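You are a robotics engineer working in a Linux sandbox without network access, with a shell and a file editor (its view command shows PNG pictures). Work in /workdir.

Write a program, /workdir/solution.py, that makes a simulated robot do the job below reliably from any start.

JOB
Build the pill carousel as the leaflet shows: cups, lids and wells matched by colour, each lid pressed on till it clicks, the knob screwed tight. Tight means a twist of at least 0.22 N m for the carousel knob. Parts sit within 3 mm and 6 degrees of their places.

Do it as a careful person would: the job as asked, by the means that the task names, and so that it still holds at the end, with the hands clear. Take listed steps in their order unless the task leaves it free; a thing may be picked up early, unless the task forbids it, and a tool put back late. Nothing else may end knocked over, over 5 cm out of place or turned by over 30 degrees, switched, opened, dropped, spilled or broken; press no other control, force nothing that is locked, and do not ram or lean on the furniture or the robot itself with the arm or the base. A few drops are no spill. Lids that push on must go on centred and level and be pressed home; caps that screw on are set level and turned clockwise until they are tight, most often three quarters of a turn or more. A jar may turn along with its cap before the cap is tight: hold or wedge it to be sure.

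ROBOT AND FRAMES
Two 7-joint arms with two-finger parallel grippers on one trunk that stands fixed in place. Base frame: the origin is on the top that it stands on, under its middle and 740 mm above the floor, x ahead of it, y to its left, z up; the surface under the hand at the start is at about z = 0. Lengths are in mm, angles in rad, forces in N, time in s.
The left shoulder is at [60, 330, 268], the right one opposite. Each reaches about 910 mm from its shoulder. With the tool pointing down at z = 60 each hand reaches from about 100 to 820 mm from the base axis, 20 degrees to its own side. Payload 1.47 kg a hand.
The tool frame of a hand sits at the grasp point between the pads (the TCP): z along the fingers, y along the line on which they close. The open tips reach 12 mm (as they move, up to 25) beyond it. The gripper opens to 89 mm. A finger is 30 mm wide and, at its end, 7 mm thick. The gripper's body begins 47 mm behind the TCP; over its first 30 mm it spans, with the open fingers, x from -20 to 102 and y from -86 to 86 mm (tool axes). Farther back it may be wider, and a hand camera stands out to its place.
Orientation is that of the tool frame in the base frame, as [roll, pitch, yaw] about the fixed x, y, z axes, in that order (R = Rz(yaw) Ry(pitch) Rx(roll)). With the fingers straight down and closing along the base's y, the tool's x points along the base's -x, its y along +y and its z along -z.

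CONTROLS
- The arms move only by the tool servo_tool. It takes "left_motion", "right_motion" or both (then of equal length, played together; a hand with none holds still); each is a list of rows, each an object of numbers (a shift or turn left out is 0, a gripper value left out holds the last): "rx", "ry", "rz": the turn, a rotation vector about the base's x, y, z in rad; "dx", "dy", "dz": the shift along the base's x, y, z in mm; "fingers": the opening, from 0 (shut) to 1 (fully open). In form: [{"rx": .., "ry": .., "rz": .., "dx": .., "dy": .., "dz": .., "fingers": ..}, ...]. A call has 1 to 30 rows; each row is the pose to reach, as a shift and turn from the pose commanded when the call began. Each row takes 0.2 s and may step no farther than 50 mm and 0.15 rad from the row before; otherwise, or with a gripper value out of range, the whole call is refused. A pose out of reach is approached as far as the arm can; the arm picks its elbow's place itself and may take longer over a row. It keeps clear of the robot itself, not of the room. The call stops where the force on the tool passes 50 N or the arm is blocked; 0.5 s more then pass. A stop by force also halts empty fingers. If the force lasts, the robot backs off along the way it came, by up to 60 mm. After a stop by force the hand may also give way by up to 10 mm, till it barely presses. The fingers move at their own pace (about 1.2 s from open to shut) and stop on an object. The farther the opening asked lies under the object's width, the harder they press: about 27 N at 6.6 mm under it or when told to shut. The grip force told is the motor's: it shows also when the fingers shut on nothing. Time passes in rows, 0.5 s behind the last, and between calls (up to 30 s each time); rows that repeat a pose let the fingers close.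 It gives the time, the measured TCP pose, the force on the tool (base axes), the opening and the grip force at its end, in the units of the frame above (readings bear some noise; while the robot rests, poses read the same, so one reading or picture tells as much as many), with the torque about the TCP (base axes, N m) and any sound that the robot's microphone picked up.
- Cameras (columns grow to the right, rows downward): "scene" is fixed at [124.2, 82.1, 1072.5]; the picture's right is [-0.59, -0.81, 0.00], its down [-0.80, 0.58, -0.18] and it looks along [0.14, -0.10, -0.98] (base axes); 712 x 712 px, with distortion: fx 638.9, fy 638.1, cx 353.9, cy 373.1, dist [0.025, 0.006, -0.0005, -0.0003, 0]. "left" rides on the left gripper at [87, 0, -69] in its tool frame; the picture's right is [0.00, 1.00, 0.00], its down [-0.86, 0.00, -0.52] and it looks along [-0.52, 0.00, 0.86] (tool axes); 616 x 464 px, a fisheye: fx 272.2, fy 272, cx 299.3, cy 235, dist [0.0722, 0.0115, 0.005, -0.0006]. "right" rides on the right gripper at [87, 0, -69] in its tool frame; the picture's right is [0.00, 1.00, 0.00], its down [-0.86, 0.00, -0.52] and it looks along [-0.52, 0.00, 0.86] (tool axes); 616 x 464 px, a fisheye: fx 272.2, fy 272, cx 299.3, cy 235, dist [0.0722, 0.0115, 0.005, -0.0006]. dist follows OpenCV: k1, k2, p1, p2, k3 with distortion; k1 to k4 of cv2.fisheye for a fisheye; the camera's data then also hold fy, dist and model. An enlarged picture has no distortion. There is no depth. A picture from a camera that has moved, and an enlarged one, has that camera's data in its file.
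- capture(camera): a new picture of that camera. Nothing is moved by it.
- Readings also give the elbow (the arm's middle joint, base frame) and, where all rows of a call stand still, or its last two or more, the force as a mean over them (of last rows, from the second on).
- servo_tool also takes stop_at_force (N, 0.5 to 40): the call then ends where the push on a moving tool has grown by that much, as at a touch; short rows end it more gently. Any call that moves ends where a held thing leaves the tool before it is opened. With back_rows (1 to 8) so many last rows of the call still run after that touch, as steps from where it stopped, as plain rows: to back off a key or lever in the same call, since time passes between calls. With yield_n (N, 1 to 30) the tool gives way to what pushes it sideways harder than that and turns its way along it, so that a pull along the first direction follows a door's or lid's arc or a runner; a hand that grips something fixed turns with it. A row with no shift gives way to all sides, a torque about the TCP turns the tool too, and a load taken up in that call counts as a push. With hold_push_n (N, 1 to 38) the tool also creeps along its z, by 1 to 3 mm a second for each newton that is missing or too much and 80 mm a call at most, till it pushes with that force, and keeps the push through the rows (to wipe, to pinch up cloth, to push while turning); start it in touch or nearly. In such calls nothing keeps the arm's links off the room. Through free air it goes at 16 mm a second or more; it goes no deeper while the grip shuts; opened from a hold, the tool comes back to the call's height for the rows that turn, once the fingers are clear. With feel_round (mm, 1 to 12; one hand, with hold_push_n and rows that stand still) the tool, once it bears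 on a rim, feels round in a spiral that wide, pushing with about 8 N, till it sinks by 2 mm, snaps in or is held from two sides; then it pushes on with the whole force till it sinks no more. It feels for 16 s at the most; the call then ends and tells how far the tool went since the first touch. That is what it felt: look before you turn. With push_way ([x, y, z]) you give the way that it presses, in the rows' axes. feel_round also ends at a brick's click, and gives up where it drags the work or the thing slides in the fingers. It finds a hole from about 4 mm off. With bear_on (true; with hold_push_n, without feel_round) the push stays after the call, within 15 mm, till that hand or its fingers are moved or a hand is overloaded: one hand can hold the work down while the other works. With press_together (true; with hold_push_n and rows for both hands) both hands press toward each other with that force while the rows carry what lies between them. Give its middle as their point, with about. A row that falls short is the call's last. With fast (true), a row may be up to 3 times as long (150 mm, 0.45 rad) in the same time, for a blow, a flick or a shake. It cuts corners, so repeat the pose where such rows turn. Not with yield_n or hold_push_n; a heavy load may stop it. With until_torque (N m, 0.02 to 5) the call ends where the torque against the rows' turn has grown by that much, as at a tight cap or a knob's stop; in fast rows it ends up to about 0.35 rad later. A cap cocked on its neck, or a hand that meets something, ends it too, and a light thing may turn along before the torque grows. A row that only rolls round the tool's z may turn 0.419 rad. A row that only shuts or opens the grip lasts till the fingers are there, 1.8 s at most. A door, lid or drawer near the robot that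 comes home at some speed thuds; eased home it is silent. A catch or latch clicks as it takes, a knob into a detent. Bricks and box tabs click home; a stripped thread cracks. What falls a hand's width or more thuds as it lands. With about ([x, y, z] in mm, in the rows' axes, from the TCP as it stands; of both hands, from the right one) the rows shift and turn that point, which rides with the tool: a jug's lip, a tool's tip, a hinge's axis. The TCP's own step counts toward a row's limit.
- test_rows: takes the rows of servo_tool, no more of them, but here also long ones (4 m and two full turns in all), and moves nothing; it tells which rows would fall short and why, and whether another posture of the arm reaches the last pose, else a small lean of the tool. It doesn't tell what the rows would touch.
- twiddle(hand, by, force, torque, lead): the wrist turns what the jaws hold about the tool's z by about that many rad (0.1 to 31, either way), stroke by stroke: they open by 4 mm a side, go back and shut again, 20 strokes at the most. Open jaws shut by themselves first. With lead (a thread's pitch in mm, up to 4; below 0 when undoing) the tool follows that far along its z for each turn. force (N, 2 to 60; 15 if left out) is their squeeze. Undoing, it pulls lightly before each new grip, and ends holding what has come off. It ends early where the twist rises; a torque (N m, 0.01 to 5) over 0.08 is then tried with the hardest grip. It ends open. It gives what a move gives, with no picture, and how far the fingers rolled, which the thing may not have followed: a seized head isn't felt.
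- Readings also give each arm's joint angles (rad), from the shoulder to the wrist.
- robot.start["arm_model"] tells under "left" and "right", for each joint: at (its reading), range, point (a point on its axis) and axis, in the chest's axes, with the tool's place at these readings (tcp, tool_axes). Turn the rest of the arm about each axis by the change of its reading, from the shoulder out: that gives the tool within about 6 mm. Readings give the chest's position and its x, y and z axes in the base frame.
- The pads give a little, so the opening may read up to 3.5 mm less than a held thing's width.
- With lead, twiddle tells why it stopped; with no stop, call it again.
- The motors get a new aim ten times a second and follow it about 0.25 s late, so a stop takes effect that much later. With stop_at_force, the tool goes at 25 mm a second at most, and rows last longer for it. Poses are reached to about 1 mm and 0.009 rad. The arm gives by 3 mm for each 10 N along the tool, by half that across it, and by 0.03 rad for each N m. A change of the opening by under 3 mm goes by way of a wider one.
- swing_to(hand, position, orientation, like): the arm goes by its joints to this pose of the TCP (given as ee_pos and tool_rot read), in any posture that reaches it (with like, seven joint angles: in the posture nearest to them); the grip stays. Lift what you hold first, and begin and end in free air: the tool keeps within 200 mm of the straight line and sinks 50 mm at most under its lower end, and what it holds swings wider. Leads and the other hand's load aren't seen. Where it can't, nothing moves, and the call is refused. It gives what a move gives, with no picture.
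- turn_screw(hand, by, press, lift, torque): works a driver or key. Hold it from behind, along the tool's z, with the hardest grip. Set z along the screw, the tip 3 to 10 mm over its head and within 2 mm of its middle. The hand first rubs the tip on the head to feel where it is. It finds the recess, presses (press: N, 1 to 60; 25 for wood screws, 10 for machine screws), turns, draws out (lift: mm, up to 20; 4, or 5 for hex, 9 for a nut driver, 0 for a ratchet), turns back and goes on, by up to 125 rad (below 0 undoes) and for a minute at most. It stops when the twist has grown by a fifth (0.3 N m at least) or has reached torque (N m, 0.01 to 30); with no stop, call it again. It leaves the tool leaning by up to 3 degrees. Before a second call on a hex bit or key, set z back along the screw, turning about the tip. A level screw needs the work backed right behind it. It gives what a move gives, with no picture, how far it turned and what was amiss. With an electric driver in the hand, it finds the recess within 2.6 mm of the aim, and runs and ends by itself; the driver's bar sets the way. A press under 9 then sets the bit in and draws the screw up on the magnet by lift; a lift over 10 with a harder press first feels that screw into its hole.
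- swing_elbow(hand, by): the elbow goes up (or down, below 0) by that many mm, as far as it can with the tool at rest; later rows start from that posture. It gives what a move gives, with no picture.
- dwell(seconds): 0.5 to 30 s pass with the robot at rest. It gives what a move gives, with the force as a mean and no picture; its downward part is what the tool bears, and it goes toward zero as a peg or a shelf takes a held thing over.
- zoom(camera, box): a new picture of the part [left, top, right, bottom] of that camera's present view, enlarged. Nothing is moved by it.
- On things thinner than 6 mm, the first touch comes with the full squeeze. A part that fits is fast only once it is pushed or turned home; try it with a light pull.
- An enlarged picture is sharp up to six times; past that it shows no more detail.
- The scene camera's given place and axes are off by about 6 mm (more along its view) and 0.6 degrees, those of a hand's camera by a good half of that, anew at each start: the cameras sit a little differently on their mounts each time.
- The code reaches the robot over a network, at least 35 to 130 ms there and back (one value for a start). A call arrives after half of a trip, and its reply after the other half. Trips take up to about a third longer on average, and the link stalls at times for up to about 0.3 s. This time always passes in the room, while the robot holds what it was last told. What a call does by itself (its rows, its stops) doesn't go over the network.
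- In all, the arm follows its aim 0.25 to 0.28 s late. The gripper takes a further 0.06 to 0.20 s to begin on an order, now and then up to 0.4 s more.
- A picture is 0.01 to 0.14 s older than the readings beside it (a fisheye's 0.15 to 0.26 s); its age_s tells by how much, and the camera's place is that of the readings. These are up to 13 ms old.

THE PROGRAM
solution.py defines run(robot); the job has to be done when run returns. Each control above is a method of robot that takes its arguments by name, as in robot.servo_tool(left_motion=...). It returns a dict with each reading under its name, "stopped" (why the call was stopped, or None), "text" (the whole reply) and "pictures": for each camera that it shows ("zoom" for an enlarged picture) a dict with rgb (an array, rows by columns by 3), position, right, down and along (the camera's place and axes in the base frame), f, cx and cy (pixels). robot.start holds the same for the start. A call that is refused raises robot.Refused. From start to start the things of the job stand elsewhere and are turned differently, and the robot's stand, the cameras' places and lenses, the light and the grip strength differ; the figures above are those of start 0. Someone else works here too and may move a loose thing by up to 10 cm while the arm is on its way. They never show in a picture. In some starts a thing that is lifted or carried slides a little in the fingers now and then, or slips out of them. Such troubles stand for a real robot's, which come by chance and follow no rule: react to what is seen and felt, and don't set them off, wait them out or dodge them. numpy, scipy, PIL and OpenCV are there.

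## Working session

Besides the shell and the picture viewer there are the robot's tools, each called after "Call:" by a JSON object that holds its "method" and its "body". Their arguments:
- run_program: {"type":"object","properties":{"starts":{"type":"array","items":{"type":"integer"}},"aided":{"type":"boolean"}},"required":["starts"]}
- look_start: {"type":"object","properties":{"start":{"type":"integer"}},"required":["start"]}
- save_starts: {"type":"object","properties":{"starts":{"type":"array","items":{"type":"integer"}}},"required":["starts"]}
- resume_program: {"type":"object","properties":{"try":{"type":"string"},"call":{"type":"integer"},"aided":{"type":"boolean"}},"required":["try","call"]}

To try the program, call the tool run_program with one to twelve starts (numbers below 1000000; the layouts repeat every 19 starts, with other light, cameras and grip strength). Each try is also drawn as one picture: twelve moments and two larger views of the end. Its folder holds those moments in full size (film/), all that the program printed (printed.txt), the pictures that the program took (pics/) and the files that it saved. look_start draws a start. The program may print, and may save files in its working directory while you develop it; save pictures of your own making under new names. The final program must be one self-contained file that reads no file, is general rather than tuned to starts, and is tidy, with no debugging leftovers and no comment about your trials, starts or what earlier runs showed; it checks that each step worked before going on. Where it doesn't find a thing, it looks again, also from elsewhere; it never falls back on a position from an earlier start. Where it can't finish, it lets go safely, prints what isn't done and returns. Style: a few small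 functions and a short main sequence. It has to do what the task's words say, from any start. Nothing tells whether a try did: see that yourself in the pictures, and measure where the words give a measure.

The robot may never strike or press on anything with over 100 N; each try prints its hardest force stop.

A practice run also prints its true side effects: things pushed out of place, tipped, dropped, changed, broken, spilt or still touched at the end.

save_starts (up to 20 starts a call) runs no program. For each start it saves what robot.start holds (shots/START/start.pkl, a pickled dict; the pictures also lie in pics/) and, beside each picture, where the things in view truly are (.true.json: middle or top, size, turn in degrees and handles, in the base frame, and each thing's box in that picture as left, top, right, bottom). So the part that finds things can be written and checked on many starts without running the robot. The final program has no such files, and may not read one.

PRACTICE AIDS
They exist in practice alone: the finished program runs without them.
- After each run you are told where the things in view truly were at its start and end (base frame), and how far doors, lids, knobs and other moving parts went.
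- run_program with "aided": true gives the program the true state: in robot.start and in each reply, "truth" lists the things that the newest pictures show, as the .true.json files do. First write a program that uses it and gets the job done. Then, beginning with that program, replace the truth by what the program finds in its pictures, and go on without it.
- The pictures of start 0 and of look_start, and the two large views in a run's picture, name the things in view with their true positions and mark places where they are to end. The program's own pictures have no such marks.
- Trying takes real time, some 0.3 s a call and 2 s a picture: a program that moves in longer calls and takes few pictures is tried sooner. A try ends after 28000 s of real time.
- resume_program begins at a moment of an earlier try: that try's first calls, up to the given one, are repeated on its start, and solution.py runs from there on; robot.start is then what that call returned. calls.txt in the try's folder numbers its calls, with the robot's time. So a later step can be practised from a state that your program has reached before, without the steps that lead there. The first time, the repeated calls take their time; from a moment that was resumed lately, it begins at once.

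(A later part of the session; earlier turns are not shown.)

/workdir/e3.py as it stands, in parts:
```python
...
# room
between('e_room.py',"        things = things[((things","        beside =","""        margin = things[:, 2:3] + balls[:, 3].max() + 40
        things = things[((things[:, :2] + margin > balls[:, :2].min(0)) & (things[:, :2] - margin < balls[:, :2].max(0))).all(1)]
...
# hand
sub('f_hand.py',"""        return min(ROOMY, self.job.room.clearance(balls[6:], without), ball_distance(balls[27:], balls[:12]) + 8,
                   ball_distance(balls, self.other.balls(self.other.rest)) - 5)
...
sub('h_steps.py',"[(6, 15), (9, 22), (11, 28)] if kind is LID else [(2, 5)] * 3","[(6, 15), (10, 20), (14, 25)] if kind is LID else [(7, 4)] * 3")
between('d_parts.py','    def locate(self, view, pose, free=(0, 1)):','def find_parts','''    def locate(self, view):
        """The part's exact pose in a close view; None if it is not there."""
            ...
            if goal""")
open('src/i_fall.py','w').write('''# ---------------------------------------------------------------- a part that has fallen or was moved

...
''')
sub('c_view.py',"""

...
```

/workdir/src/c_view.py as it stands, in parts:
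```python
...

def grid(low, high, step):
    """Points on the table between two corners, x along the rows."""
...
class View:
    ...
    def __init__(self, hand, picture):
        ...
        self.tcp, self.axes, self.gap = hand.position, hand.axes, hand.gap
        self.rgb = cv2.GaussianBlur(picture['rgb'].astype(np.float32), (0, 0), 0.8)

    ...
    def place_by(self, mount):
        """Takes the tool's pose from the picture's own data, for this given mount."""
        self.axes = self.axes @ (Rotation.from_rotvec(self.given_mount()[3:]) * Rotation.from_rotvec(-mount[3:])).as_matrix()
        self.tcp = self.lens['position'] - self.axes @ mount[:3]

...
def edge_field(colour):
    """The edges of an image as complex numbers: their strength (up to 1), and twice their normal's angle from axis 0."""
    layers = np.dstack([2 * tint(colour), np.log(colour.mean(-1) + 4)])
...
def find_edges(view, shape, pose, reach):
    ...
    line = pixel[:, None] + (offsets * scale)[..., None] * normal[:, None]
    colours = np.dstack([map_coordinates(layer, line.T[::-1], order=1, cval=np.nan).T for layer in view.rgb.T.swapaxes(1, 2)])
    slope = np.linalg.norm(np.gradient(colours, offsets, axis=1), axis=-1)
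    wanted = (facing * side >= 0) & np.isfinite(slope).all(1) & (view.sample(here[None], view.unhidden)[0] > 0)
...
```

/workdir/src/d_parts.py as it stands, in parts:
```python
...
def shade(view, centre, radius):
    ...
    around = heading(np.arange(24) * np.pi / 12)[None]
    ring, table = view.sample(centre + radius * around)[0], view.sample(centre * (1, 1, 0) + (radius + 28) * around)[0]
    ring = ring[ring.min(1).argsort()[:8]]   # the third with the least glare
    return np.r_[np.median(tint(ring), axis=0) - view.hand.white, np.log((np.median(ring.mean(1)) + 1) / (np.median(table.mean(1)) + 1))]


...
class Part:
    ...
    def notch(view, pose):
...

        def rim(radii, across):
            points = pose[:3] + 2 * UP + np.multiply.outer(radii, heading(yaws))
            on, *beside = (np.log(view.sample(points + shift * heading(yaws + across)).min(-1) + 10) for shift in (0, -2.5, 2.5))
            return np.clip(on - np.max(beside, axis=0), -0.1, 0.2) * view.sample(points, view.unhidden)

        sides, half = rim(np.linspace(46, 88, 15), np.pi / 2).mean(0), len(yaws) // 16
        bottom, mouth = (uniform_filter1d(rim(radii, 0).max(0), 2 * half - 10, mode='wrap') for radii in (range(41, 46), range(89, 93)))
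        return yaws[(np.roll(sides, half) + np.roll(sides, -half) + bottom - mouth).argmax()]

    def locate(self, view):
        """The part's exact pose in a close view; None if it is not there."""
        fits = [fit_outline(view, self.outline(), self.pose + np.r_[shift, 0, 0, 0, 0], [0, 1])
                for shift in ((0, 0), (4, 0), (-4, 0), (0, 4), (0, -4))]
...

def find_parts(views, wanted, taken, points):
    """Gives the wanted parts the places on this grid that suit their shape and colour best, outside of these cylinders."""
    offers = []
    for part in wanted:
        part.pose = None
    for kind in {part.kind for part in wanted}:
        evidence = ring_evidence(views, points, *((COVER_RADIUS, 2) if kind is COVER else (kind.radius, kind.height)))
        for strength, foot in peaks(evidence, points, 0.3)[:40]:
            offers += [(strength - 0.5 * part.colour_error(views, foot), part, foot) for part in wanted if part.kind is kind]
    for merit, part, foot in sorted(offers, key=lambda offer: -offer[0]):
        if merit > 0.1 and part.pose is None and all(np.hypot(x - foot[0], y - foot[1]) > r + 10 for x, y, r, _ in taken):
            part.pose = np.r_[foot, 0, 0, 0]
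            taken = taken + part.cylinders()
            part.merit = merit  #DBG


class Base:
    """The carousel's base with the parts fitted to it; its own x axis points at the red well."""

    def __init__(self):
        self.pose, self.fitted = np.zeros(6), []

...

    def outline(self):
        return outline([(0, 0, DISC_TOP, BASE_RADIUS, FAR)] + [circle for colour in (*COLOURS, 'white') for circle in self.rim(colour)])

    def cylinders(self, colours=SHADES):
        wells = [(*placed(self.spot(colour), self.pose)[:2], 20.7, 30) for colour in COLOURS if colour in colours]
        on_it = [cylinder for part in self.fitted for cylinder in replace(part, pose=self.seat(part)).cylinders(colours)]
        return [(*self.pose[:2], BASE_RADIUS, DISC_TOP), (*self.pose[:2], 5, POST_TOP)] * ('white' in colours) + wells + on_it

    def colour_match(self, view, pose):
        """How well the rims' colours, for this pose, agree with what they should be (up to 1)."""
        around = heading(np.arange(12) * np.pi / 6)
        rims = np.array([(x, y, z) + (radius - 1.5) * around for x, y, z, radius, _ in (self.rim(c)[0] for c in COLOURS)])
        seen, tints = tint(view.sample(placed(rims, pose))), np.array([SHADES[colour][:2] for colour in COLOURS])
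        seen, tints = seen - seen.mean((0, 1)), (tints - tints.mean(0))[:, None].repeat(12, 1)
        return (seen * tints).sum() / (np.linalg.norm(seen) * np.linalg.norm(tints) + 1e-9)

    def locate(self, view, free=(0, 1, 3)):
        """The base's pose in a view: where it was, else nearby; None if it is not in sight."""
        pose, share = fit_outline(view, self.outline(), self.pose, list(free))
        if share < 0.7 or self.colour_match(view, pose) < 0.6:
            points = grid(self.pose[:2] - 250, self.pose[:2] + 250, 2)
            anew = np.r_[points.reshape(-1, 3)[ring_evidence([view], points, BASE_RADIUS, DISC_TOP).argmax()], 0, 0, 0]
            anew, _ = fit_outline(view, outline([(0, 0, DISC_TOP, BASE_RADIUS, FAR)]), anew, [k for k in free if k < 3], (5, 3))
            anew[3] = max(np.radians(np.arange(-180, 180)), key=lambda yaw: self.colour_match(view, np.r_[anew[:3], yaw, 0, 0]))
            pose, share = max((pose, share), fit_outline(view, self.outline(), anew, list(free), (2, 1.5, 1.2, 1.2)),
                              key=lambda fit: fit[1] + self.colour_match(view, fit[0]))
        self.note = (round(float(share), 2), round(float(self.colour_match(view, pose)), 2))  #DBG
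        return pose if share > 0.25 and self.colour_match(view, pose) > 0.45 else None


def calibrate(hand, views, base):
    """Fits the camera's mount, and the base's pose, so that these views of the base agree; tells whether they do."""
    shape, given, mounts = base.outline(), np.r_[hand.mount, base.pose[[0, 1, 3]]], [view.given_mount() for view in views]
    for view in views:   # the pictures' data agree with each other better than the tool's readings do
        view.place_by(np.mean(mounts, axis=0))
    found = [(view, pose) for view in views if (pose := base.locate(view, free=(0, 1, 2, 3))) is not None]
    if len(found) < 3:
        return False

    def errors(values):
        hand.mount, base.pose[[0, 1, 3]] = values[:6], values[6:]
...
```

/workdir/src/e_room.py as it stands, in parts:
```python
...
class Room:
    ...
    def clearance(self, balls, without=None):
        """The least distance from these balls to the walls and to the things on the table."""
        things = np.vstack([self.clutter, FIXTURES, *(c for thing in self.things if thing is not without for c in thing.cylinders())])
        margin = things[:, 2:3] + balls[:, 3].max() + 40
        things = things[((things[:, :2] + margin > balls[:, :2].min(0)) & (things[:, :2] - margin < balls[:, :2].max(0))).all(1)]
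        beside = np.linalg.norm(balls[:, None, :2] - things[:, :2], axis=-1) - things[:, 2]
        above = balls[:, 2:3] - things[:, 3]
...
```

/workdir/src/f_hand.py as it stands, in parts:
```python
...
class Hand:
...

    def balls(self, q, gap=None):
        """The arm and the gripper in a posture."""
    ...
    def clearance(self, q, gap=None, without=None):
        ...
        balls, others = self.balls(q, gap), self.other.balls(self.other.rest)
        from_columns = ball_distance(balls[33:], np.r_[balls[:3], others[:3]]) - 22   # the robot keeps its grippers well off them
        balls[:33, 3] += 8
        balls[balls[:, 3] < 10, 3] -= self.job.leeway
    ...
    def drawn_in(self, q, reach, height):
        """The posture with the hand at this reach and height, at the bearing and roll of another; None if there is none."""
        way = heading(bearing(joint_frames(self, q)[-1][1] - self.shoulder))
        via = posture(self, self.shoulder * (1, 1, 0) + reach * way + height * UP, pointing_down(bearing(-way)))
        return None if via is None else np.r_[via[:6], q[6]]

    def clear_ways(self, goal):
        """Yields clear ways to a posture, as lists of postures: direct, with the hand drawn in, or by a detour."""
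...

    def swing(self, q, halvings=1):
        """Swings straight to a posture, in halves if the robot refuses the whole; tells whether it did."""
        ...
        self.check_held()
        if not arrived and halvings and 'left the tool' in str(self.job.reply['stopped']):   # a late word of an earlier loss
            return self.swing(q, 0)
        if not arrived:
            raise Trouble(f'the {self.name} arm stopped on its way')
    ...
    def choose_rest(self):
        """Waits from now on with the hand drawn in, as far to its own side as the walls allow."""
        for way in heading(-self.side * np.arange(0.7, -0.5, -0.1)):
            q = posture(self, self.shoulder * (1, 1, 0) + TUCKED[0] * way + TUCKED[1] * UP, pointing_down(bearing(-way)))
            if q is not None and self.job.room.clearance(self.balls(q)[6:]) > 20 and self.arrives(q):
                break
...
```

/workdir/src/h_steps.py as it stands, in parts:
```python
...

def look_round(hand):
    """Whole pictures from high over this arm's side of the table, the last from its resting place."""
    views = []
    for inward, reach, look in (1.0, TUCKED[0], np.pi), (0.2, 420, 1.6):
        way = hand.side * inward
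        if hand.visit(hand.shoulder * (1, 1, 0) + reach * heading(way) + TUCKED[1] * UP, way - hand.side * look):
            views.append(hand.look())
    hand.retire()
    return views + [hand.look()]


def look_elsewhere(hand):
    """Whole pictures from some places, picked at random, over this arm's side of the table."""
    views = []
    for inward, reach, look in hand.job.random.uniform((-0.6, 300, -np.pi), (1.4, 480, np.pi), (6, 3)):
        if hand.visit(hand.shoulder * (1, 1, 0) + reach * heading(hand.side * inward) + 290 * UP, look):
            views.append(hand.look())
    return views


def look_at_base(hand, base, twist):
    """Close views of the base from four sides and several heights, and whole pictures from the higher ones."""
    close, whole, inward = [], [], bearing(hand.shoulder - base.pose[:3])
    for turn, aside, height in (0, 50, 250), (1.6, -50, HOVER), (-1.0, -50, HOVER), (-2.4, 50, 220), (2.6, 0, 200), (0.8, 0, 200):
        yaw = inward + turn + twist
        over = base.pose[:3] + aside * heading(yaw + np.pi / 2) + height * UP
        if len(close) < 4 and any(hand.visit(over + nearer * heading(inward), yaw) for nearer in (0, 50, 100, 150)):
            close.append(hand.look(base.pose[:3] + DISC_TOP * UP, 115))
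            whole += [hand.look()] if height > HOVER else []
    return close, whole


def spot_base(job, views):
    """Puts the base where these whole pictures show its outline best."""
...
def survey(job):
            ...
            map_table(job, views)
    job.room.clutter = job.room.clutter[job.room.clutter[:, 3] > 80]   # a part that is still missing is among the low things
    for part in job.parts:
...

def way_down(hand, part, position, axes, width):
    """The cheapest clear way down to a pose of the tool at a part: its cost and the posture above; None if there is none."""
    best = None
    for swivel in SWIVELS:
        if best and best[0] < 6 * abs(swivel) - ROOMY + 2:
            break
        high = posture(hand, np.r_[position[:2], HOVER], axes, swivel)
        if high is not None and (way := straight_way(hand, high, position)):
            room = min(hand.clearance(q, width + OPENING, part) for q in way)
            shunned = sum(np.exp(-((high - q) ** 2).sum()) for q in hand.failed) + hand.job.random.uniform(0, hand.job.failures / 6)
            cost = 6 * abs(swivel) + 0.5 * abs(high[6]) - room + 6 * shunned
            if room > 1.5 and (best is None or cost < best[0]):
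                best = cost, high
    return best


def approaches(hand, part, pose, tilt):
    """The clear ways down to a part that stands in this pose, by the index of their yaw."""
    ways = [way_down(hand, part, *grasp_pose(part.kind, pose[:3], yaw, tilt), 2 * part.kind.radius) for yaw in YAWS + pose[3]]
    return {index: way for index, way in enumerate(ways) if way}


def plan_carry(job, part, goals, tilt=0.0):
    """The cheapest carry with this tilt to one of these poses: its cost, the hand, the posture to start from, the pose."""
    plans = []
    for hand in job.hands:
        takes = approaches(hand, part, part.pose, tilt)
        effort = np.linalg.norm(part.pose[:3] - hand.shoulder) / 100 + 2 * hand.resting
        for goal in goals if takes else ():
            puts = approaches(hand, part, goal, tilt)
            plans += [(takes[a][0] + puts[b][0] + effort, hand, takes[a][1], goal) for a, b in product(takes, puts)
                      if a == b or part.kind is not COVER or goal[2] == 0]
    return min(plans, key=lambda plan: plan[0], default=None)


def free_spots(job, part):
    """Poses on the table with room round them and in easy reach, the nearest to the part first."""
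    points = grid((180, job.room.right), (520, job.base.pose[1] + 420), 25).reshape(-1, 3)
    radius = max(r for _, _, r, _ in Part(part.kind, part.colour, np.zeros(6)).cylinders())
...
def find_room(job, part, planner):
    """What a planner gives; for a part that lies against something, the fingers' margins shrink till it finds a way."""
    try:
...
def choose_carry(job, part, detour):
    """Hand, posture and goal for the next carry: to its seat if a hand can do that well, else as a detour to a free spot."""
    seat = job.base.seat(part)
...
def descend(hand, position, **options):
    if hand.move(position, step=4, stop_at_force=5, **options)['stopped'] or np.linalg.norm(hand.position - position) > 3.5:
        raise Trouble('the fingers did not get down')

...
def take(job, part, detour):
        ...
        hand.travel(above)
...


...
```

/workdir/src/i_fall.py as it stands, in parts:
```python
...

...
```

```bash
cd /workdir; cat > e1.py <<'EOF'
from ed import *
f='c_view.py'
sub(f, """        self.axes = self.axes @ (Rotation.from_rotvec(self.given_mount()[3:]) * Rotation.from_rotvec(-mount[3:])).as_matrix()
""", """        change = Rotation.from_rotvec(self.given_mount()[3:]) * Rotation.from_rotvec(-mount[3:])
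        self.axes = self.axes @ change.as_matrix()
""")
sub(f, "The edges of an image as complex numbers: their strength (up to 1), and twice their normal's angle from axis 0.", "An image's edges as complex numbers: their strength (up to 1), and twice their normal's angle from axis 0.")
sub(f, """    colours = np.dstack([map_coordinates(layer, line.T[::-1], order=1, cval=np.nan).T for layer in view.rgb.T.swapaxes(1, 2)])
""", """    colours = np.dstack([map_coordinates(view.rgb[..., k], line.T[::-1], order=1, cval=np.nan).T for k in range(3)])
""")

f='d_parts.py'
sub(f, """    ring, table = view.sample(centre + radius * around)[0], view.sample(centre * (1, 1, 0) + (radius + 28) * around)[0]
    ring = ring[ring.min(1).argsort()[:8]]   # the third with the least glare
    return np.r_[np.median(tint(ring), axis=0) - view.hand.white, np.log((np.median(ring.mean(1)) + 1) / (np.median(table.mean(1)) + 1))]
""", """    ring = view.sample(centre + radius * around)[0]
    ring = ring[ring.min(1).argsort()[:8]]   # the third with the least glare
    table = view.sample(centre * (1, 1, 0) + (radius + 28) * around)[0]
    brightness = np.log((np.median(ring.mean(1)) + 1) / (np.median(table.mean(1)) + 1))
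    return np.r_[np.median(tint(ring), axis=0) - view.hand.white, brightness]
""")
between(f, "        def rim(radii, across):", "    def locate(self, view):\n        \"\"\"The part's", '''        def rim(radii, across):
            points = pose[:3] + 2 * UP + np.multiply.outer(radii, heading(yaws))
            on, *beside = (np.log(view.sample(points + shift * heading(yaws + across)).min(-1) + 10)
                           for shift in (0, -2.5, 2.5))
            return np.clip(on - np.max(beside, axis=0), -0.1, 0.2) * view.sample(points, view.unhidden)

        sides, half = rim(np.linspace(46, 88, 15), np.pi / 2).mean(0), len(yaws) // 16
        bottom, mouth = (uniform_filter1d(rim(radii, 0).max(0), 2 * half - 10, mode='wrap')
                         for radii in (range(41, 46), range(89, 93)))
        return yaws[(np.roll(sides, half) + np.roll(sides, -half) + bottom - mouth).argmax()]

''')
between(f, "def find_parts", "class Base", '''def find_parts(views, wanted, taken, points):
    """Gives the wanted parts the points that suit their shape and colour best, outside of the taken cylinders."""
    offers = []
    for part in wanted:
        part.pose = None
    for kind in {part.kind for part in wanted}:
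        evidence = ring_evidence(views, points, *((COVER_RADIUS, 2) if kind is COVER else (kind.radius, kind.height)))
        for (strength, foot), part in product(peaks(evidence, points, 0.3)[:40], wanted):
            if part.kind is kind:
                offers.append((strength - 0.5 * part.colour_error(views, foot), part, foot))
    for merit, part, foot in sorted(offers, key=lambda offer: -offer[0]):
        vacant = all(np.hypot(x - foot[0], y - foot[1]) > radius + 10 for x, y, radius, _ in taken)
        if merit > 0.1 and part.pose is None and vacant:
            part.pose = np.r_[foot, 0, 0, 0]
            taken = taken + part.cylinders()
            part.merit = merit  #DBG


''')
sub(f, """own x axis points at the red well.\"\"\"

""", """own x axis points at the red well.\"\"\"
    DISC = (0, 0, DISC_TOP, BASE_RADIUS, FAR)

""")
between(f, "    def outline(self):\n        return outline([(0, 0, DISC_TOP", None, '''    def outline(self):
        return outline([self.DISC] + [circle for colour in (*COLOURS, 'white') for circle in self.rim(colour)])

    def cylinders(self, colours=SHADES):
        own = [(*self.pose[:2], BASE_RADIUS, DISC_TOP), (*self.pose[:2], 5, POST_TOP)] if 'white' in colours else []
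        wells = [(*placed(self.spot(colour), self.pose)[:2], 20.7, 30) for colour in COLOURS if colour in colours]
        return own + wells + [c for part in self.fitted for c in replace(part, pose=self.seat(part)).cylinders(colours)]

    def colour_match(self, view, pose):
        """How well the rims' colours, for this pose, agree with what they should be (up to 1)."""
        around, circles = heading(np.arange(12) * np.pi / 6), [self.rim(colour)[0] for colour in COLOURS]
        rims = np.array([(x, y, z) + (radius - 1.5) * around for x, y, z, radius, _ in circles])
        seen, tints = tint(view.sample(placed(rims, pose))), np.array([SHADES[colour][:2] for colour in COLOURS])
        seen, tints = seen - seen.mean((0, 1)), (tints - tints.mean(0))[:, None].repeat(12, 1)
        return (seen * tints).sum() / (np.linalg.norm(seen) * np.linalg.norm(tints) + 1e-9)

    def guess(self, view, free):
        """A rough pose near the known one, by the disc's edge and the rims' colours."""
        points = grid(self.pose[:2] - 250, self.pose[:2] + 250, 2)
        middle = points.reshape(-1, 3)[ring_evidence([view], points, BASE_RADIUS, DISC_TOP).argmax()]
        pose, _ = fit_outline(view, outline([self.DISC]), np.r_[middle, 0, 0, 0], [k for k in free if k < 3], (5, 3))
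        turned = [np.r_[pose[:3], yaw, 0, 0] for yaw in np.radians(np.arange(-180, 180))]
        return max(turned, key=lambda pose: self.colour_match(view, pose))

    def locate(self, view, free=(0, 1, 3)):
        """The base's pose in a view: where it was, else nearby; None if it is not in sight."""
        pose, share = fit_outline(view, self.outline(), self.pose, list(free))
        if share < 0.7 or self.colour_match(view, pose) < 0.6:
            anew = fit_outline(view, self.outline(), self.guess(view, free), list(free), (2, 1.5, 1.2, 1.2))
            pose, share = max((pose, share), anew, key=lambda fit: fit[1] + self.colour_match(view, fit[0]))
        self.note = (round(float(share), 2), round(float(self.colour_match(view, pose)), 2))  #DBG
        return pose if share > 0.25 and self.colour_match(view, pose) > 0.45 else None


def calibrate(hand, views, base):
    """Fits the camera's mount, and the base's pose, so that these views of the base agree; tells whether they do."""
    mounts = [view.given_mount() for view in views]
    for view in views:   # the pictures' data agree with each other better than the tool's readings do
        view.place_by(np.mean(mounts, axis=0))
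    found = [(view, pose) for view in views if (pose := base.locate(view, free=(0, 1, 2, 3))) is not None]
    if len(found) < 3:
        return False

    def errors(values):
        hand.mount, base.pose[[0, 1, 3]] = values[:6], values[6:]
        misfits = [misfit(view, seen, base.pose) for view, seen in edges]
        return np.concatenate(misfits + [(values - given)[:6] * np.repeat([0.03, 20], 3)])

    given, values = (np.r_[hand.mount, pose[[0, 1, 3]]] for pose in (base.pose, found[0][1]))
    shape, sizes = base.outline(), [1, 1, 1, 0.004, 0.004, 0.004, 1, 1, 0.01]
    edges = [(view, find_edges(view, shape, pose, 1.2)) for view, pose in found]
    for spread, reach in (2, 2.5), (0.6, 2), (0.4, 1.5), (0.3, 1.2), (0.25, 1.2):
        values = least_squares(errors, values, loss='cauchy', f_scale=spread, x_scale=sizes).x
        errors(values)
        edges = [(view, find_edges(view, shape, base.pose, reach)) for view, _ in found]
    agreeing = [view for view, seen in edges if (abs(misfit(view, seen, base.pose)) < 0.4).sum() > 0.6 * seen[-1]]
    print('  mount', hand.name, (values - given)[:6] * np.repeat([1, 1000], 3), base.pose, np.array([(abs(misfit(view, seen, base.pose)) < 0.4).sum() / seen[-1] for view, seen in edges]))  #DBG
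    if len(agreeing) < 3:
        errors(given)
        return False
    disc = placed(30 * heading(np.arange(24.0))[None] + DISC_TOP * UP, base.pose)
    hand.white = np.median(tint(agreeing[0].sample(disc)[0]), axis=0)
    return True


''')

f='e_room.py'
sub(f, """        things = np.vstack([self.clutter, FIXTURES, *(c for thing in self.things if thing is not without for c in thing.cylinders())])
        margin = things[:, 2:3] + balls[:, 3].max() + 40
        things = things[((things[:, :2] + margin > balls[:, :2].min(0)) & (things[:, :2] - margin < balls[:, :2].max(0))).all(1)]
""", """        known = [c for thing in self.things if thing is not without for c in thing.cylinders()]
        things = np.vstack([self.clutter, FIXTURES + known])
        outside = np.maximum(balls[:, :2].min(0) - things[:, :2], things[:, :2] - balls[:, :2].max(0)).max(1)
        things = things[outside < things[:, 2] + balls[:, 3].max() + 40]
""")

f='f_hand.py'
sub(f, """        from_columns = ball_distance(balls[33:], np.r_[balls[:3], others[:3]]) - 22   # the robot keeps its grippers well off them
""", """        from_columns = ball_distance(balls[33:], np.r_[balls[:3], others[:3]]) - 22   # the robot's own margin
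""")
sub(f, "The posture with the hand at this reach and height, at the bearing and roll of another; None if there is none.", "The posture with the hand at this reach and height, and the bearing and roll of another; or None.")
between(f, "    def clear_ways", "    def swing", '''    def detours(self, goal):
        """Lists of postures to go by on the way to a goal: none, with the hand drawn in, and at random."""
        start, random = self.joints, self.job.random
        yield []
        for reach, height in TUCKED, (430, 270), (300, 260):
            out, middle, back = (self.drawn_in(q, reach, height) for q in (start, (start + goal) / 2, goal))
            yield from (vias for vias in ([out], [back], [middle], [out, back]) if all(q is not None for q in vias))
        for spread in np.linspace(0, 0.5, 300):
            yield [self.limited(random.normal(start + random.random(7) * (goal - start), spread))]

    def clear_ways(self, goal):
        """The clear ways to a posture, each as a list of postures."""
        start, lowest = self.joints, min(self.position[2], HOVER) - 35
        enough = min(self.carrying_clearance(start), self.carrying_clearance(goal), 9) - 4

        def spare(q):
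            return min(joint_frames(self, q)[-1][1][2] - lowest, self.carrying_clearance(q) - enough)

        def clear(way):
            legs = [np.linspace(a, b, 2 + int(abs(b - a).max() / 0.06)) for a, b in zip([start, *way], way)]
            return all(spare(q) > 0 for q in self.job.random.permutation(np.vstack(legs)))

        def lack(change, via):
            legs = [np.linspace(0, 0.95, 14)[:, None] ** 2 * (end - via - change) for end in (start, goal)]
            return [min(spare(q) - 3, 0) for q in via + change + np.vstack(legs)]

        def squeezes():
            for share in 1, 0, 0.95, 0.05, 0.5:
                via = self.job.random.normal(start + share * (goal - start), 0.05)
                yield [self.limited(via + least_squares(lack, np.zeros(7), x_scale=0.1, max_nfev=12, args=[via]).x)]

        return filter(clear, ([*vias, goal] for vias in chain(self.detours(goal), squeezes())))

''')
sub(f, """    def balls(self, q, gap=None):""", """    def limited(self, q):
        return q.clip(self.limits[:, 0] + 0.1, self.limits[:, 1] - 0.1)

    def around(self, angle, reach, height):
        \"\"\"The point at this bearing and reach from the arm's foot.\"\"\"
        return self.shoulder * (1, 1, 0) + reach * heading(angle) + height * UP

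    def balls(self, q, gap=None):""")
sub(f, """        way = heading(bearing(joint_frames(self, q)[-1][1] - self.shoulder))
        via = posture(self, self.shoulder * (1, 1, 0) + reach * way + height * UP, pointing_down(bearing(-way)))
""", """        angle = bearing(joint_frames(self, q)[-1][1] - self.shoulder)
        via = posture(self, self.around(angle, reach, height), pointing_down(angle + np.pi))
""")
sub(f, """        for way in heading(-self.side * np.arange(0.7, -0.5, -0.1)):
            q = posture(self, self.shoulder * (1, 1, 0) + TUCKED[0] * way + TUCKED[1] * UP, pointing_down(bearing(-way)))
""", """        for angle in -self.side * np.arange(0.7, -0.5, -0.1):
            q = posture(self, self.around(angle, *TUCKED), pointing_down(angle + np.pi))
""")
sub(f, """        if not arrived and halvings and 'left the tool' in str(self.job.reply['stopped']):   # a late word of an earlier loss
            return self.swing(q, 0)
""", """        if not arrived and halvings and 'left the tool' in str(self.job.reply['stopped']):
            return self.swing(q, 0)   # it was stopped by the late word of a loss that is known already
""")

f='h_steps.py'
between(f, "def look_round", "def spot_base", '''def look_round(hand):
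    """Whole pictures from high over this arm's side of the table, the last from its resting place."""
    views = []
    for inward, reach, look in (1.0, TUCKED[0], np.pi), (0.2, 420, 1.6):
        if hand.visit(hand.around(hand.side * inward, reach, TUCKED[1]), hand.side * (inward - look)):
            views.append(hand.look())
    hand.retire()
    return views + [hand.look()]


def look_elsewhere(hand):
    """Whole pictures from some places, picked at random, over this arm's side of the table."""
    views = []
    for inward, reach, look in hand.job.random.uniform((-0.6, 300, -np.pi), (1.4, 480, np.pi), (6, 3)):
        if hand.visit(hand.around(hand.side * inward, reach, 290), look):
            views.append(hand.look())
    return views


def look_at_base(hand, base, twist):
    """Close views of the base from four sides and several heights, and whole pictures from the higher ones."""
    close, whole, inward = [], [], bearing(hand.shoulder - base.pose[:3])
    stations = (0, 50, 250), (1.6, -50, HOVER), (-1.0, -50, HOVER), (-2.4, 50, 220), (2.6, 0, 200), (0.8, 0, 200)
    for turn, aside, height in stations:
        yaw = inward + turn + twist
        over = base.pose[:3] + aside * heading(yaw + np.pi / 2) + height * UP
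        if len(close) < 4 and any(hand.visit(over + nearer * heading(inward), yaw) for nearer in (0, 50, 100, 150)):
            close.append(hand.look(base.pose[:3] + DISC_TOP * UP, 115))
            whole += [hand.look()] if height > HOVER else []
    return close, whole


''')
sub(f, "   # a part that is still missing is among the low things", "   # a missing part is among the low things")
between(f, "def way_down", "def free_spots", '''def way_down(hand, part, position, axes, width):
    """The cheapest clear way down to a pose of the tool at a part: its cost and the posture above; or None."""
    best = None
    for swivel in SWIVELS:
        if best and best[0] < 6 * abs(swivel) - ROOMY + 2:
            break
        high = posture(hand, np.r_[position[:2], HOVER], axes, swivel)
        if high is not None and (way := straight_way(hand, high, position)):
            room = min(hand.clearance(q, width + OPENING, part) for q in way)
            shunned = sum(np.exp(-((high - q) ** 2).sum()) for q in hand.failed)
            cost = 6 * abs(swivel) + 0.5 * abs(high[6]) - room + 6 * shunned
            cost += hand.job.random.uniform(0, hand.job.failures)
            if room > 1.5 and (best is None or cost < best[0]):
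                best = cost, high
    return best


def approaches(hand, part, pose, tilt):
    """The clear ways down to a part that stands in this pose, by the index of their yaw."""
    grasps = [grasp_pose(part.kind, pose[:3], yaw, tilt) for yaw in YAWS + pose[3]]
    ways = [way_down(hand, part, position, axes, 2 * part.kind.radius) for position, axes in grasps]
    return {index: way for index, way in enumerate(ways) if way}


def plan_carry(job, part, goals, tilt=0.0):
    """The cheapest carry with this tilt to one of these goals: its cost, hand, first posture and goal; or None."""
    plans = []
    for hand in job.hands:
        takes = approaches(hand, part, part.pose, tilt)
        effort = np.linalg.norm(part.pose[:3] - hand.shoulder) / 100 + 2 * hand.resting
        for goal in goals if takes else ():
            puts = approaches(hand, part, goal, tilt)
            plans += [(takes[a][0] + puts[b][0] + effort, hand, takes[a][1], goal) for a, b in product(takes, puts)
                      if a == b or part.kind is not COVER or goal[2] == 0]
    return min(plans, key=lambda plan: plan[0], default=None)


''')
sub(f, "What a planner gives; for a part that lies against something, the fingers' margins shrink till it finds a way.", "What a planner gives; the fingers' margins shrink till it finds a way, and also after many failures.")
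sub(f, "Hand, posture and goal for the next carry: to its seat if a hand can do that well, else as a detour to a free spot.", "Hand, posture and goal for the next carry: to its seat if a hand can do that well, else to a free spot.")
sub(f, """    if hand.move(position, step=4, stop_at_force=5, **options)['stopped'] or np.linalg.norm(hand.position - position) > 3.5:
""", """    reply = hand.move(position, step=4, stop_at_force=5, **options)
    if reply['stopped'] or np.linalg.norm(hand.position - position) > 3.5:
""")
sub(f, """    axes = hand.commanded[1]
    yaw, tilt""", """    axes, width = hand.commanded[1], 2 * part.kind.radius
    yaw, tilt""")
sub(f, "gap=2 * part.kind.radius + OPENING, pause=2)", "gap=width + OPENING, pause=2)")
sub(f, "part.pose[3] - yaw, tilt, 2 * part.kind.radius))", "part.pose[3] - yaw, tilt, width))")
sub(f, """    ways = [way_down(hand, part, goal[:3] - axes @ grip.foot, axes, grip.width) for axes in (pointing_down(yaw - grip.yaw, grip.tilt) for yaw in yaws)]
    return [q for _, q in sorted(filter(None, ways), key=lambda way: way[0] + 0.5 * abs(way[1][6] - hand.joints[6]))][:6]
""", """    turns = [pointing_down(yaw - grip.yaw, grip.tilt) for yaw in yaws]
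    ways = filter(None, (way_down(hand, part, goal[:3] - axes @ grip.foot, axes, grip.width) for axes in turns))
    return [q for _, q in sorted(ways, key=lambda way: way[0] + 0.5 * abs(way[1][6] - hand.joints[6]))][:6]
""")
sub(f, """    spot, postures = next(((spot, ways) for spot in spots if (ways := postures_over(hand, part, hand.grip, spot, yaws))), (None, []))
""", """    for spot in spots:
        if postures := postures_over(hand, part, hand.grip, spot, yaws):
            break
    else:
        raise Trouble(f'there is no room for {part}')
""")
sub(f, """    pose, share = max((fit_outline(view, shape, expected, [0, 1, 2], reaches) for reaches in ((1, 1, 1), (2, 1.5, 1.2, 1.2))),
                      key=lambda fit: fit[1] - 0.03 * np.linalg.norm(fit[0] - expected))
""", """    fits = [fit_outline(view, shape, expected, [0, 1, 2], reaches) for reaches in ((1, 1, 1), (2, 1.5, 1.2, 1.2))]
    pose, share = max(fits, key=lambda fit: fit[1] - 0.03 * np.linalg.norm(fit[0] - expected))
""")
sub(f, """        hand.travel(*postures_over(hand, part, hand.grip, planned, [planned[3]] if part.kind is COVER else YAWS + hand.grip.yaw))
""", """        yaws = [planned[3]] if part.kind is COVER else YAWS + hand.grip.yaw
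        hand.travel(*postures_over(hand, part, hand.grip, planned, yaws))
""")
sub(f, """        seat[:2] += fit_outline(view, outline(base.rim(part.colour)), base.pose, [0, 1], (1.5, 1))[0][:2] - base.pose[:2]
""", """        by_cup, _ = fit_outline(view, outline(base.rim(part.colour)), base.pose, [0, 1], (1.5, 1))
        seat[:2] += by_cup[:2] - base.pose[:2]
""")

f='i_fall.py'
sub(f, """            pixels = view.pixels(contour(view, np.array([[x, y, top / 2]]), UP[None], radius + 2, top + 2)).clip(-1e4, 1e4)
            result[(cv2.fillPoly(np.uint8(0 * table), pixels.astype(np.int32), 1) > 0) & (result > -1)] = 0
""", """            pixels = view.pixels(contour(view, np.array([[x, y, top / 2]]), UP[None], radius + 2, top + 2))
            explained = cv2.fillPoly(np.uint8(0 * table), pixels.clip(-1e4, 1e4).astype(np.int32), 1) > 0
            result[explained & (result > -1)] = 0
""")
sub(f, """            patch, seen = (view.sample(points + level * UP, layer) for layer in (image.clip(0), np.float32(image != 0)))
            inner, outer, seen = (cv2.GaussianBlur(layer, (0, 0), k * size) for layer, k in ((patch, 0.5), (patch, 2), (seen, 0.5)))
""", """            patch = view.sample(points + level * UP, image.clip(0))
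            inner, outer = blurred(patch, size / 2), blurred(patch, 2 * size)
            seen = blurred(view.sample(points + level * UP, np.float32(image != 0)), size / 2)
""")
sub('c_view.py', "def grid(low", '''def blurred(image, sigma):
    return cv2.GaussianBlur(image, (0, 0), sigma)


def grid(low''')
sub('c_view.py', "cv2.GaussianBlur(picture['rgb'].astype(np.float32), (0, 0), 0.8)", "blurred(picture['rgb'].astype(np.float32), 0.8)")
sub(f, """            if all(abs(wrap(yaw - other)) > 1.4 for other in taken) and any(
                    hand.visit(place * (1, 1, 0.5) - back * heading(yaw) + (HOVER + 10) * UP, yaw) for back in (60, 10, 120, -50, 180)):
""", """            stations = [over - back * heading(yaw) for back in (60, 10, 120, -50, 180)]
            if all(abs(wrap(yaw - other)) > 1.4 for other in taken) and any(hand.visit(at, yaw) for at in stations):
""")
sub(f, """    taken = []
    for hand in sorted""", """    taken, over = [], place * (1, 1, 0.5) + (HOVER + 10) * UP
    for hand in sorted""")
sub(f, """    return [cv2.resize(image, view.rgb.shape[1::-1]) * view.unhidden[..., None] for image in (sharp, 2 * cv2.GaussianBlur(sharp, (0, 0), 3))]
""", """    return [cv2.resize(image, view.rgb.shape[1::-1]) * view.unhidden[..., None]
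            for image in (sharp, 2 * blurred(sharp, 3))]
""")
sub(f, """    disc = grid((-21, -21), (21, 21), 1)
    disc, top, evidence = disc[np.linalg.norm(disc, axis=-1) < kind.radius - 2] + kind.height * UP, placed(kind.height * UP, pose), 0
""", """    disc, top, evidence = grid((-21, -21), (21, 21), 1), placed(kind.height * UP, pose), 0
    disc = disc[np.linalg.norm(disc, axis=-1) < kind.radius - 2] + kind.height * UP
""")
between(f, "def fit_silhouette", "def on_its_seat", '''def silhouette_evidence(images, kind, values):
    """For columns of x, y, lift, lean and its bearing: the likeness inside and round the silhouettes, and their
    support by sharp and by wide edges."""
    (x, y, lift, lean, toward), (radius, height), rows = values, body(kind), []
    middle = np.stack([x, y, lift + half_height(radius, height, lean)], -1)
    axis = np.sin(lean)[:, None] * heading(toward) + np.cos(lean)[:, None] * UP
    for view, colour, *edges in images:
        loop, inner, core, outer = (contour(view, middle, axis, k * radius + more, k * height + 2 * more)
                                    for k, more in ((1, 0), (1, -2), (0.5, 0), (1, 4)))
        rows.append([view.sample(np.hstack([inner, core[:, ::2]]), colour).mean(1),
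                     view.sample(outer, colour).clip(0).mean(1), *(edge_support(view, image, loop) for image in edges)])
    return np.mean(rows, axis=0)


def fit_silhouette(job, views, part, place):
    """The part's pose in these close views of a place, standing, lying or anyhow; None if it is not there."""
    kind, (radius, height) = part.kind, body(part.kind)
    images = [(view, blurred(likeness(job, view, part), 4), *edge_images(view)) for view in views]

    def best(*attitude):
        bounds = [(place[k] - 30 - radius / 3, place[k] + 30 + radius / 3) for k in (0, 1)] + list(attitude)
        return differential_evolution(
            lambda values: -np.dot((0.7, -0.4, 1, 1), silhouette_evidence(images, kind, values)), bounds,
            'rand1bin', maxiter=150, popsize=30, tol=0.003, seed=0, polish=False, vectorized=True, updating='deferred')

    fits = [(1, best((0, 0), (0, 0), (0, 0))), (0.93, best((0, 70), (0, 0.7 if kind is COVER else np.pi / 2), (-4, 4)))]
    if kind is not COVER:
        fits.append((1, best((0, 0), (np.pi / 2, np.pi / 2), (-2, 2))))
    x, y, lift, lean, toward = values = min(fits, key=lambda fit: fit[0] * fit[1].fun)[1].x
    inside, beside, support, _ = silhouette_evidence(images, kind, values[:, None])[:, 0]
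    print('  silhouette', part, len(views), values, np.array([-fit.fun for _, fit in fits]), 'inside %.2f beside %.2f support %.2f' % (inside, beside, support))  #DBG
    if support + (inside - beside) / 2 < 0.7 or inside < -0.05:
        return None
    middle = np.array([x, y, lift + half_height(radius, height, lean)])
    pose, flipped = lean_pose(middle, height, lean, toward), lean_pose(middle, height, np.pi - lean, np.pi + toward)
    if kind.hollow * (hollow_evidence(views, kind, pose) - hollow_evidence(views, kind, flipped)) < 0:
        pose = flipped
    return pose if pose[4:].any() or part.colour_error(views, pose[:3]) < 1 else None


def inspect(job, part, place):
    """Looks at a place from all round; gives the part's pose there, or None."""
    views = list(islice(views_round(job, place, 40 + body(part.kind)[0]), 3))
    job.log += [dict(dump(view, 'inspect', part, place), things=things_now(job)) for view in views]  #DBG
    pose = fit_silhouette(job, views, part, place) if len(views) > 1 else None
    if pose is None or any(np.hypot(x - pose[0], y - pose[1]) < 10 for x, y, *_ in job.room.core()):
        return None
    return pose


''')
sub(f, """    for more in chain([[]] if views else [], (look(hand) for look in (look_round, look_elsewhere) for hand in job.hands)):
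""", """    further = (look(hand) for look in (look_round, look_elsewhere) for hand in job.hands)
    for more in chain([[]] if views else [], further):
""")
sub(f, "A place for a part's middle, in the tool's axes, at which the pads cover enough of a line through it; None if none.", "A place for a part's middle, in the tool's axes, at which the pads cover enough of a line through it; or None.")
sub(f, """        tips = half_height(kind.radius, kind.height, lean) - x * np.sin(tilt) - 15 * abs(np.sin(tilt)) - (FINGER_TIP - z) * np.cos(tilt)
        covered *= tips > 2 + 5 * (kind is COVER)
""", """        under_middle = x * np.sin(tilt) + 15 * abs(np.sin(tilt)) + (FINGER_TIP - z) * np.cos(tilt)
        covered *= half_height(kind.radius, kind.height, lean) - under_middle > 2 + 5 * (kind is COVER)
""")
between(f, "def grips(job", "def plan_righting", '''def holds(part, new_lean):
    """The ways to hold a part for a new lean: the tool's yaw, its turn, the part's yaw, the line held, the width."""
    kind, axis = part.kind, placed(UP, part.pose) - part.pose[:3]
    for yaw in part.pose[3] + YAWS[::3]:
        sideways, ahead = axis @ heading(yaw + np.pi / 2), np.arctan2(axis @ heading(yaw), axis[2])
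        if abs(sideways) < 0.15:   # across the part
            for new in {new_lean, -new_lean}:
                yield yaw, wrap(new - ahead), np.pi * (new < 0), axis * kind.height / 2, 2 * kind.radius
        elif abs(sideways) > 0.99 and new_lean == np.pi / 2:   # from end to end
            yield yaw, 0, np.sign(sideways) * np.pi / 2, heading(yaw) * kind.radius / 3, kind.height


def grips(job, part, new_lean):
    """The best grips with which a part can be given a new lean, each as hand, posture above, position and grip."""
    kind, lean, plans = part.kind, np.linalg.norm(part.pose[4:]), []
    middle, tilts = placed(kind.height / 2 * UP, part.pose), np.arange(-0.7, 1.15, 0.1)
    for hand, (yaw, turn, own_yaw, line, width), tilt in product(job.hands, holds(part, new_lean), tilts):
        axes, new_tilt = pointing_down(yaw, tilt), tilt + turn
        stances = (tilt, lean), (new_tilt, new_lean)
        offset = pinch(job, kind, line @ axes, stances) if -0.75 < new_tilt < 1.15 else None
        if offset is not None and (way := way_down(hand, part, middle - axes @ offset, axes, width)):
            foot = offset - half_height(kind.radius, kind.height, new_lean) * pointing_down(0, new_tilt)[2]
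            cost = way[0] + 4 * (tilt ** 2 + new_tilt ** 2)
            plans.append((cost, hand, way[1], middle - axes @ offset, Grip(foot, own_yaw, new_tilt, width)))
    return [plan[1:] for plan in sorted(plans, key=lambda plan: plan[0])[:8]]


''')
sub(f, """        if plan and plan_righting(job, replace(part, pose=lean_pose(spot[:3] + middle, part.kind.height, lean, yaw)), spots):
""", """        laid = replace(part, pose=lean_pose(spot[:3] + middle, part.kind.height, lean, yaw))
        if plan and plan_righting(job, laid, spots):
""")
sub(f, """    hand, above, position, grip, spot, yaws = find_room(job, part, lambda: plan_righting(job, part, spots) or plan_shift(job, part, spots))
""", """    plan = find_room(job, part, lambda: plan_righting(job, part, spots) or plan_shift(job, part, spots))
    hand, above, position, grip, spot, yaws = plan
""")

f='k_knob.py'
sub(f, "Screws the knob by up to this angle; gives how far the fingers rolled and whether the twist reached the torque.", "Screws the knob by up to this angle; gives how far the fingers rolled and whether the torque was reached.")
sub(f, """        reply = hand.job.call('twiddle', hand=hand.name, by=way * min(abs(angle) - rolled, 31), force=20, torque=torque, lead=way * PITCH)
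""", """        by = way * min(abs(angle) - rolled, 31)
        reply = hand.job.call('twiddle', hand=hand.name, by=by, force=20, torque=torque, lead=way * PITCH)
""")
sub('m_main.py', """job.loose)))
    stand_clear(job)""", """job.loose)))
    finally:
        stand_clear(job)""")
EOF
python e1.py && sh final.sh; awk 'length>120{print FILENAME": "FNR": "$0}' solution.py; python - <<'EOF'
import ast,re
src=open('/workdir/solution.py').read(); tree=ast.parse(src)
names=set()
for n in ast.walk(tree):
    if isinstance(n,(ast.FunctionDef,ast.ClassDef)): names.add(n.name)
    if isinstance(n,ast.alias): names.add((n.asname or n.name).split('.')[0])
for n in tree.body:
    if isinstance(n,ast.Assign):
        for t in ast.walk(n.targets[0]):
            if isinstance(t,ast.Name): names.add(t.id)
for k in sorted(names):
    if len(re.findall(r'\b'+k+r'\b',src))<2: print('unused',k)
print(sorted(((n.end_lineno-n.lineno+1,n.name) for n in ast.walk(tree) if isinstance(n,ast.FunctionDef)),reverse=True)[:14])
EOF
```

```text
ok
 1532 10105 77029 solution.py
unused __str__
[(28, 'calibrate'), (23, 'fit_silhouette'), (22, 'survey'), (22, 'screw_tight'), (22, 'likeness'), (22, 'hold_base'), (22, 'clear_ways'), (21, 'posture'), (20, 'list_clutter'), (19, 'likely_places'), (17, 'take'), (17, 'fit'), (17, 'find_edges'), (17, 'aim')]
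```

```bash
cd /workdir; export OMP_NUM_THREADS=1; cat > e1.py <<'EOF'
from ed import *
sub('i_fall.py', """evidence(images, kind, values)), bounds,
            'rand1bin', maxiter=150, popsize=30, tol=0.003, seed=0, polish=False, vectorized=True, updating='deferred')
""", """evidence(images, kind, values)), bounds, seed=0,
            strategy='rand1bin', maxiter=150, popsize=30, tol=0.003, polish=False, vectorized=True, updating='deferred')
""")
EOF
python e1.py; sh final.sh; awk 'length>120{print FILENAME": "FNR": "$0}' solution.py; python t51.py > v/o2.txt 2>&1 & python t43.py | cut -c1-130 | head -4; wait; diff v/o1.txt v/o2.txt && echo same
```

```text
ok
 1532 10105 77038 solution.py
040_start57 r4 0.7/3.0/['0.86', '0.88', '0.82', '0.92'] l4 0.7/4.4/['0.86', '0.89', '0.82', '0.9']
040_start58 r4 0.2/2.0/['0.88', '0.87', '0.84', '0.88'] l4 1.6/4.3/['0.91', '0.9', '0.85', '0.85']
040_start59 r4 0.7/0.8/['0.84', '0.86', '0.74', '0.84'] l4 0.9/1.9/['0.94', '0.91', '0.86', '0.84']
040_start63 r4 0.7/1.5/['0.84', '0.86', '0.82', '0.89'] l4 1.4/2.2/['0.92', '0.91', '0.83', '0.9']
same
```

```bash
cd /workdir; sh build.sh; python -c "import ast;ast.parse(open('solution.py').read());print('ok')"; cp -r src old/src11; df -h . | tail -1; du -sh runs
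```

```text
ok
/dev/vda        252G   12G   71G  14% /
9.6G	runs
```

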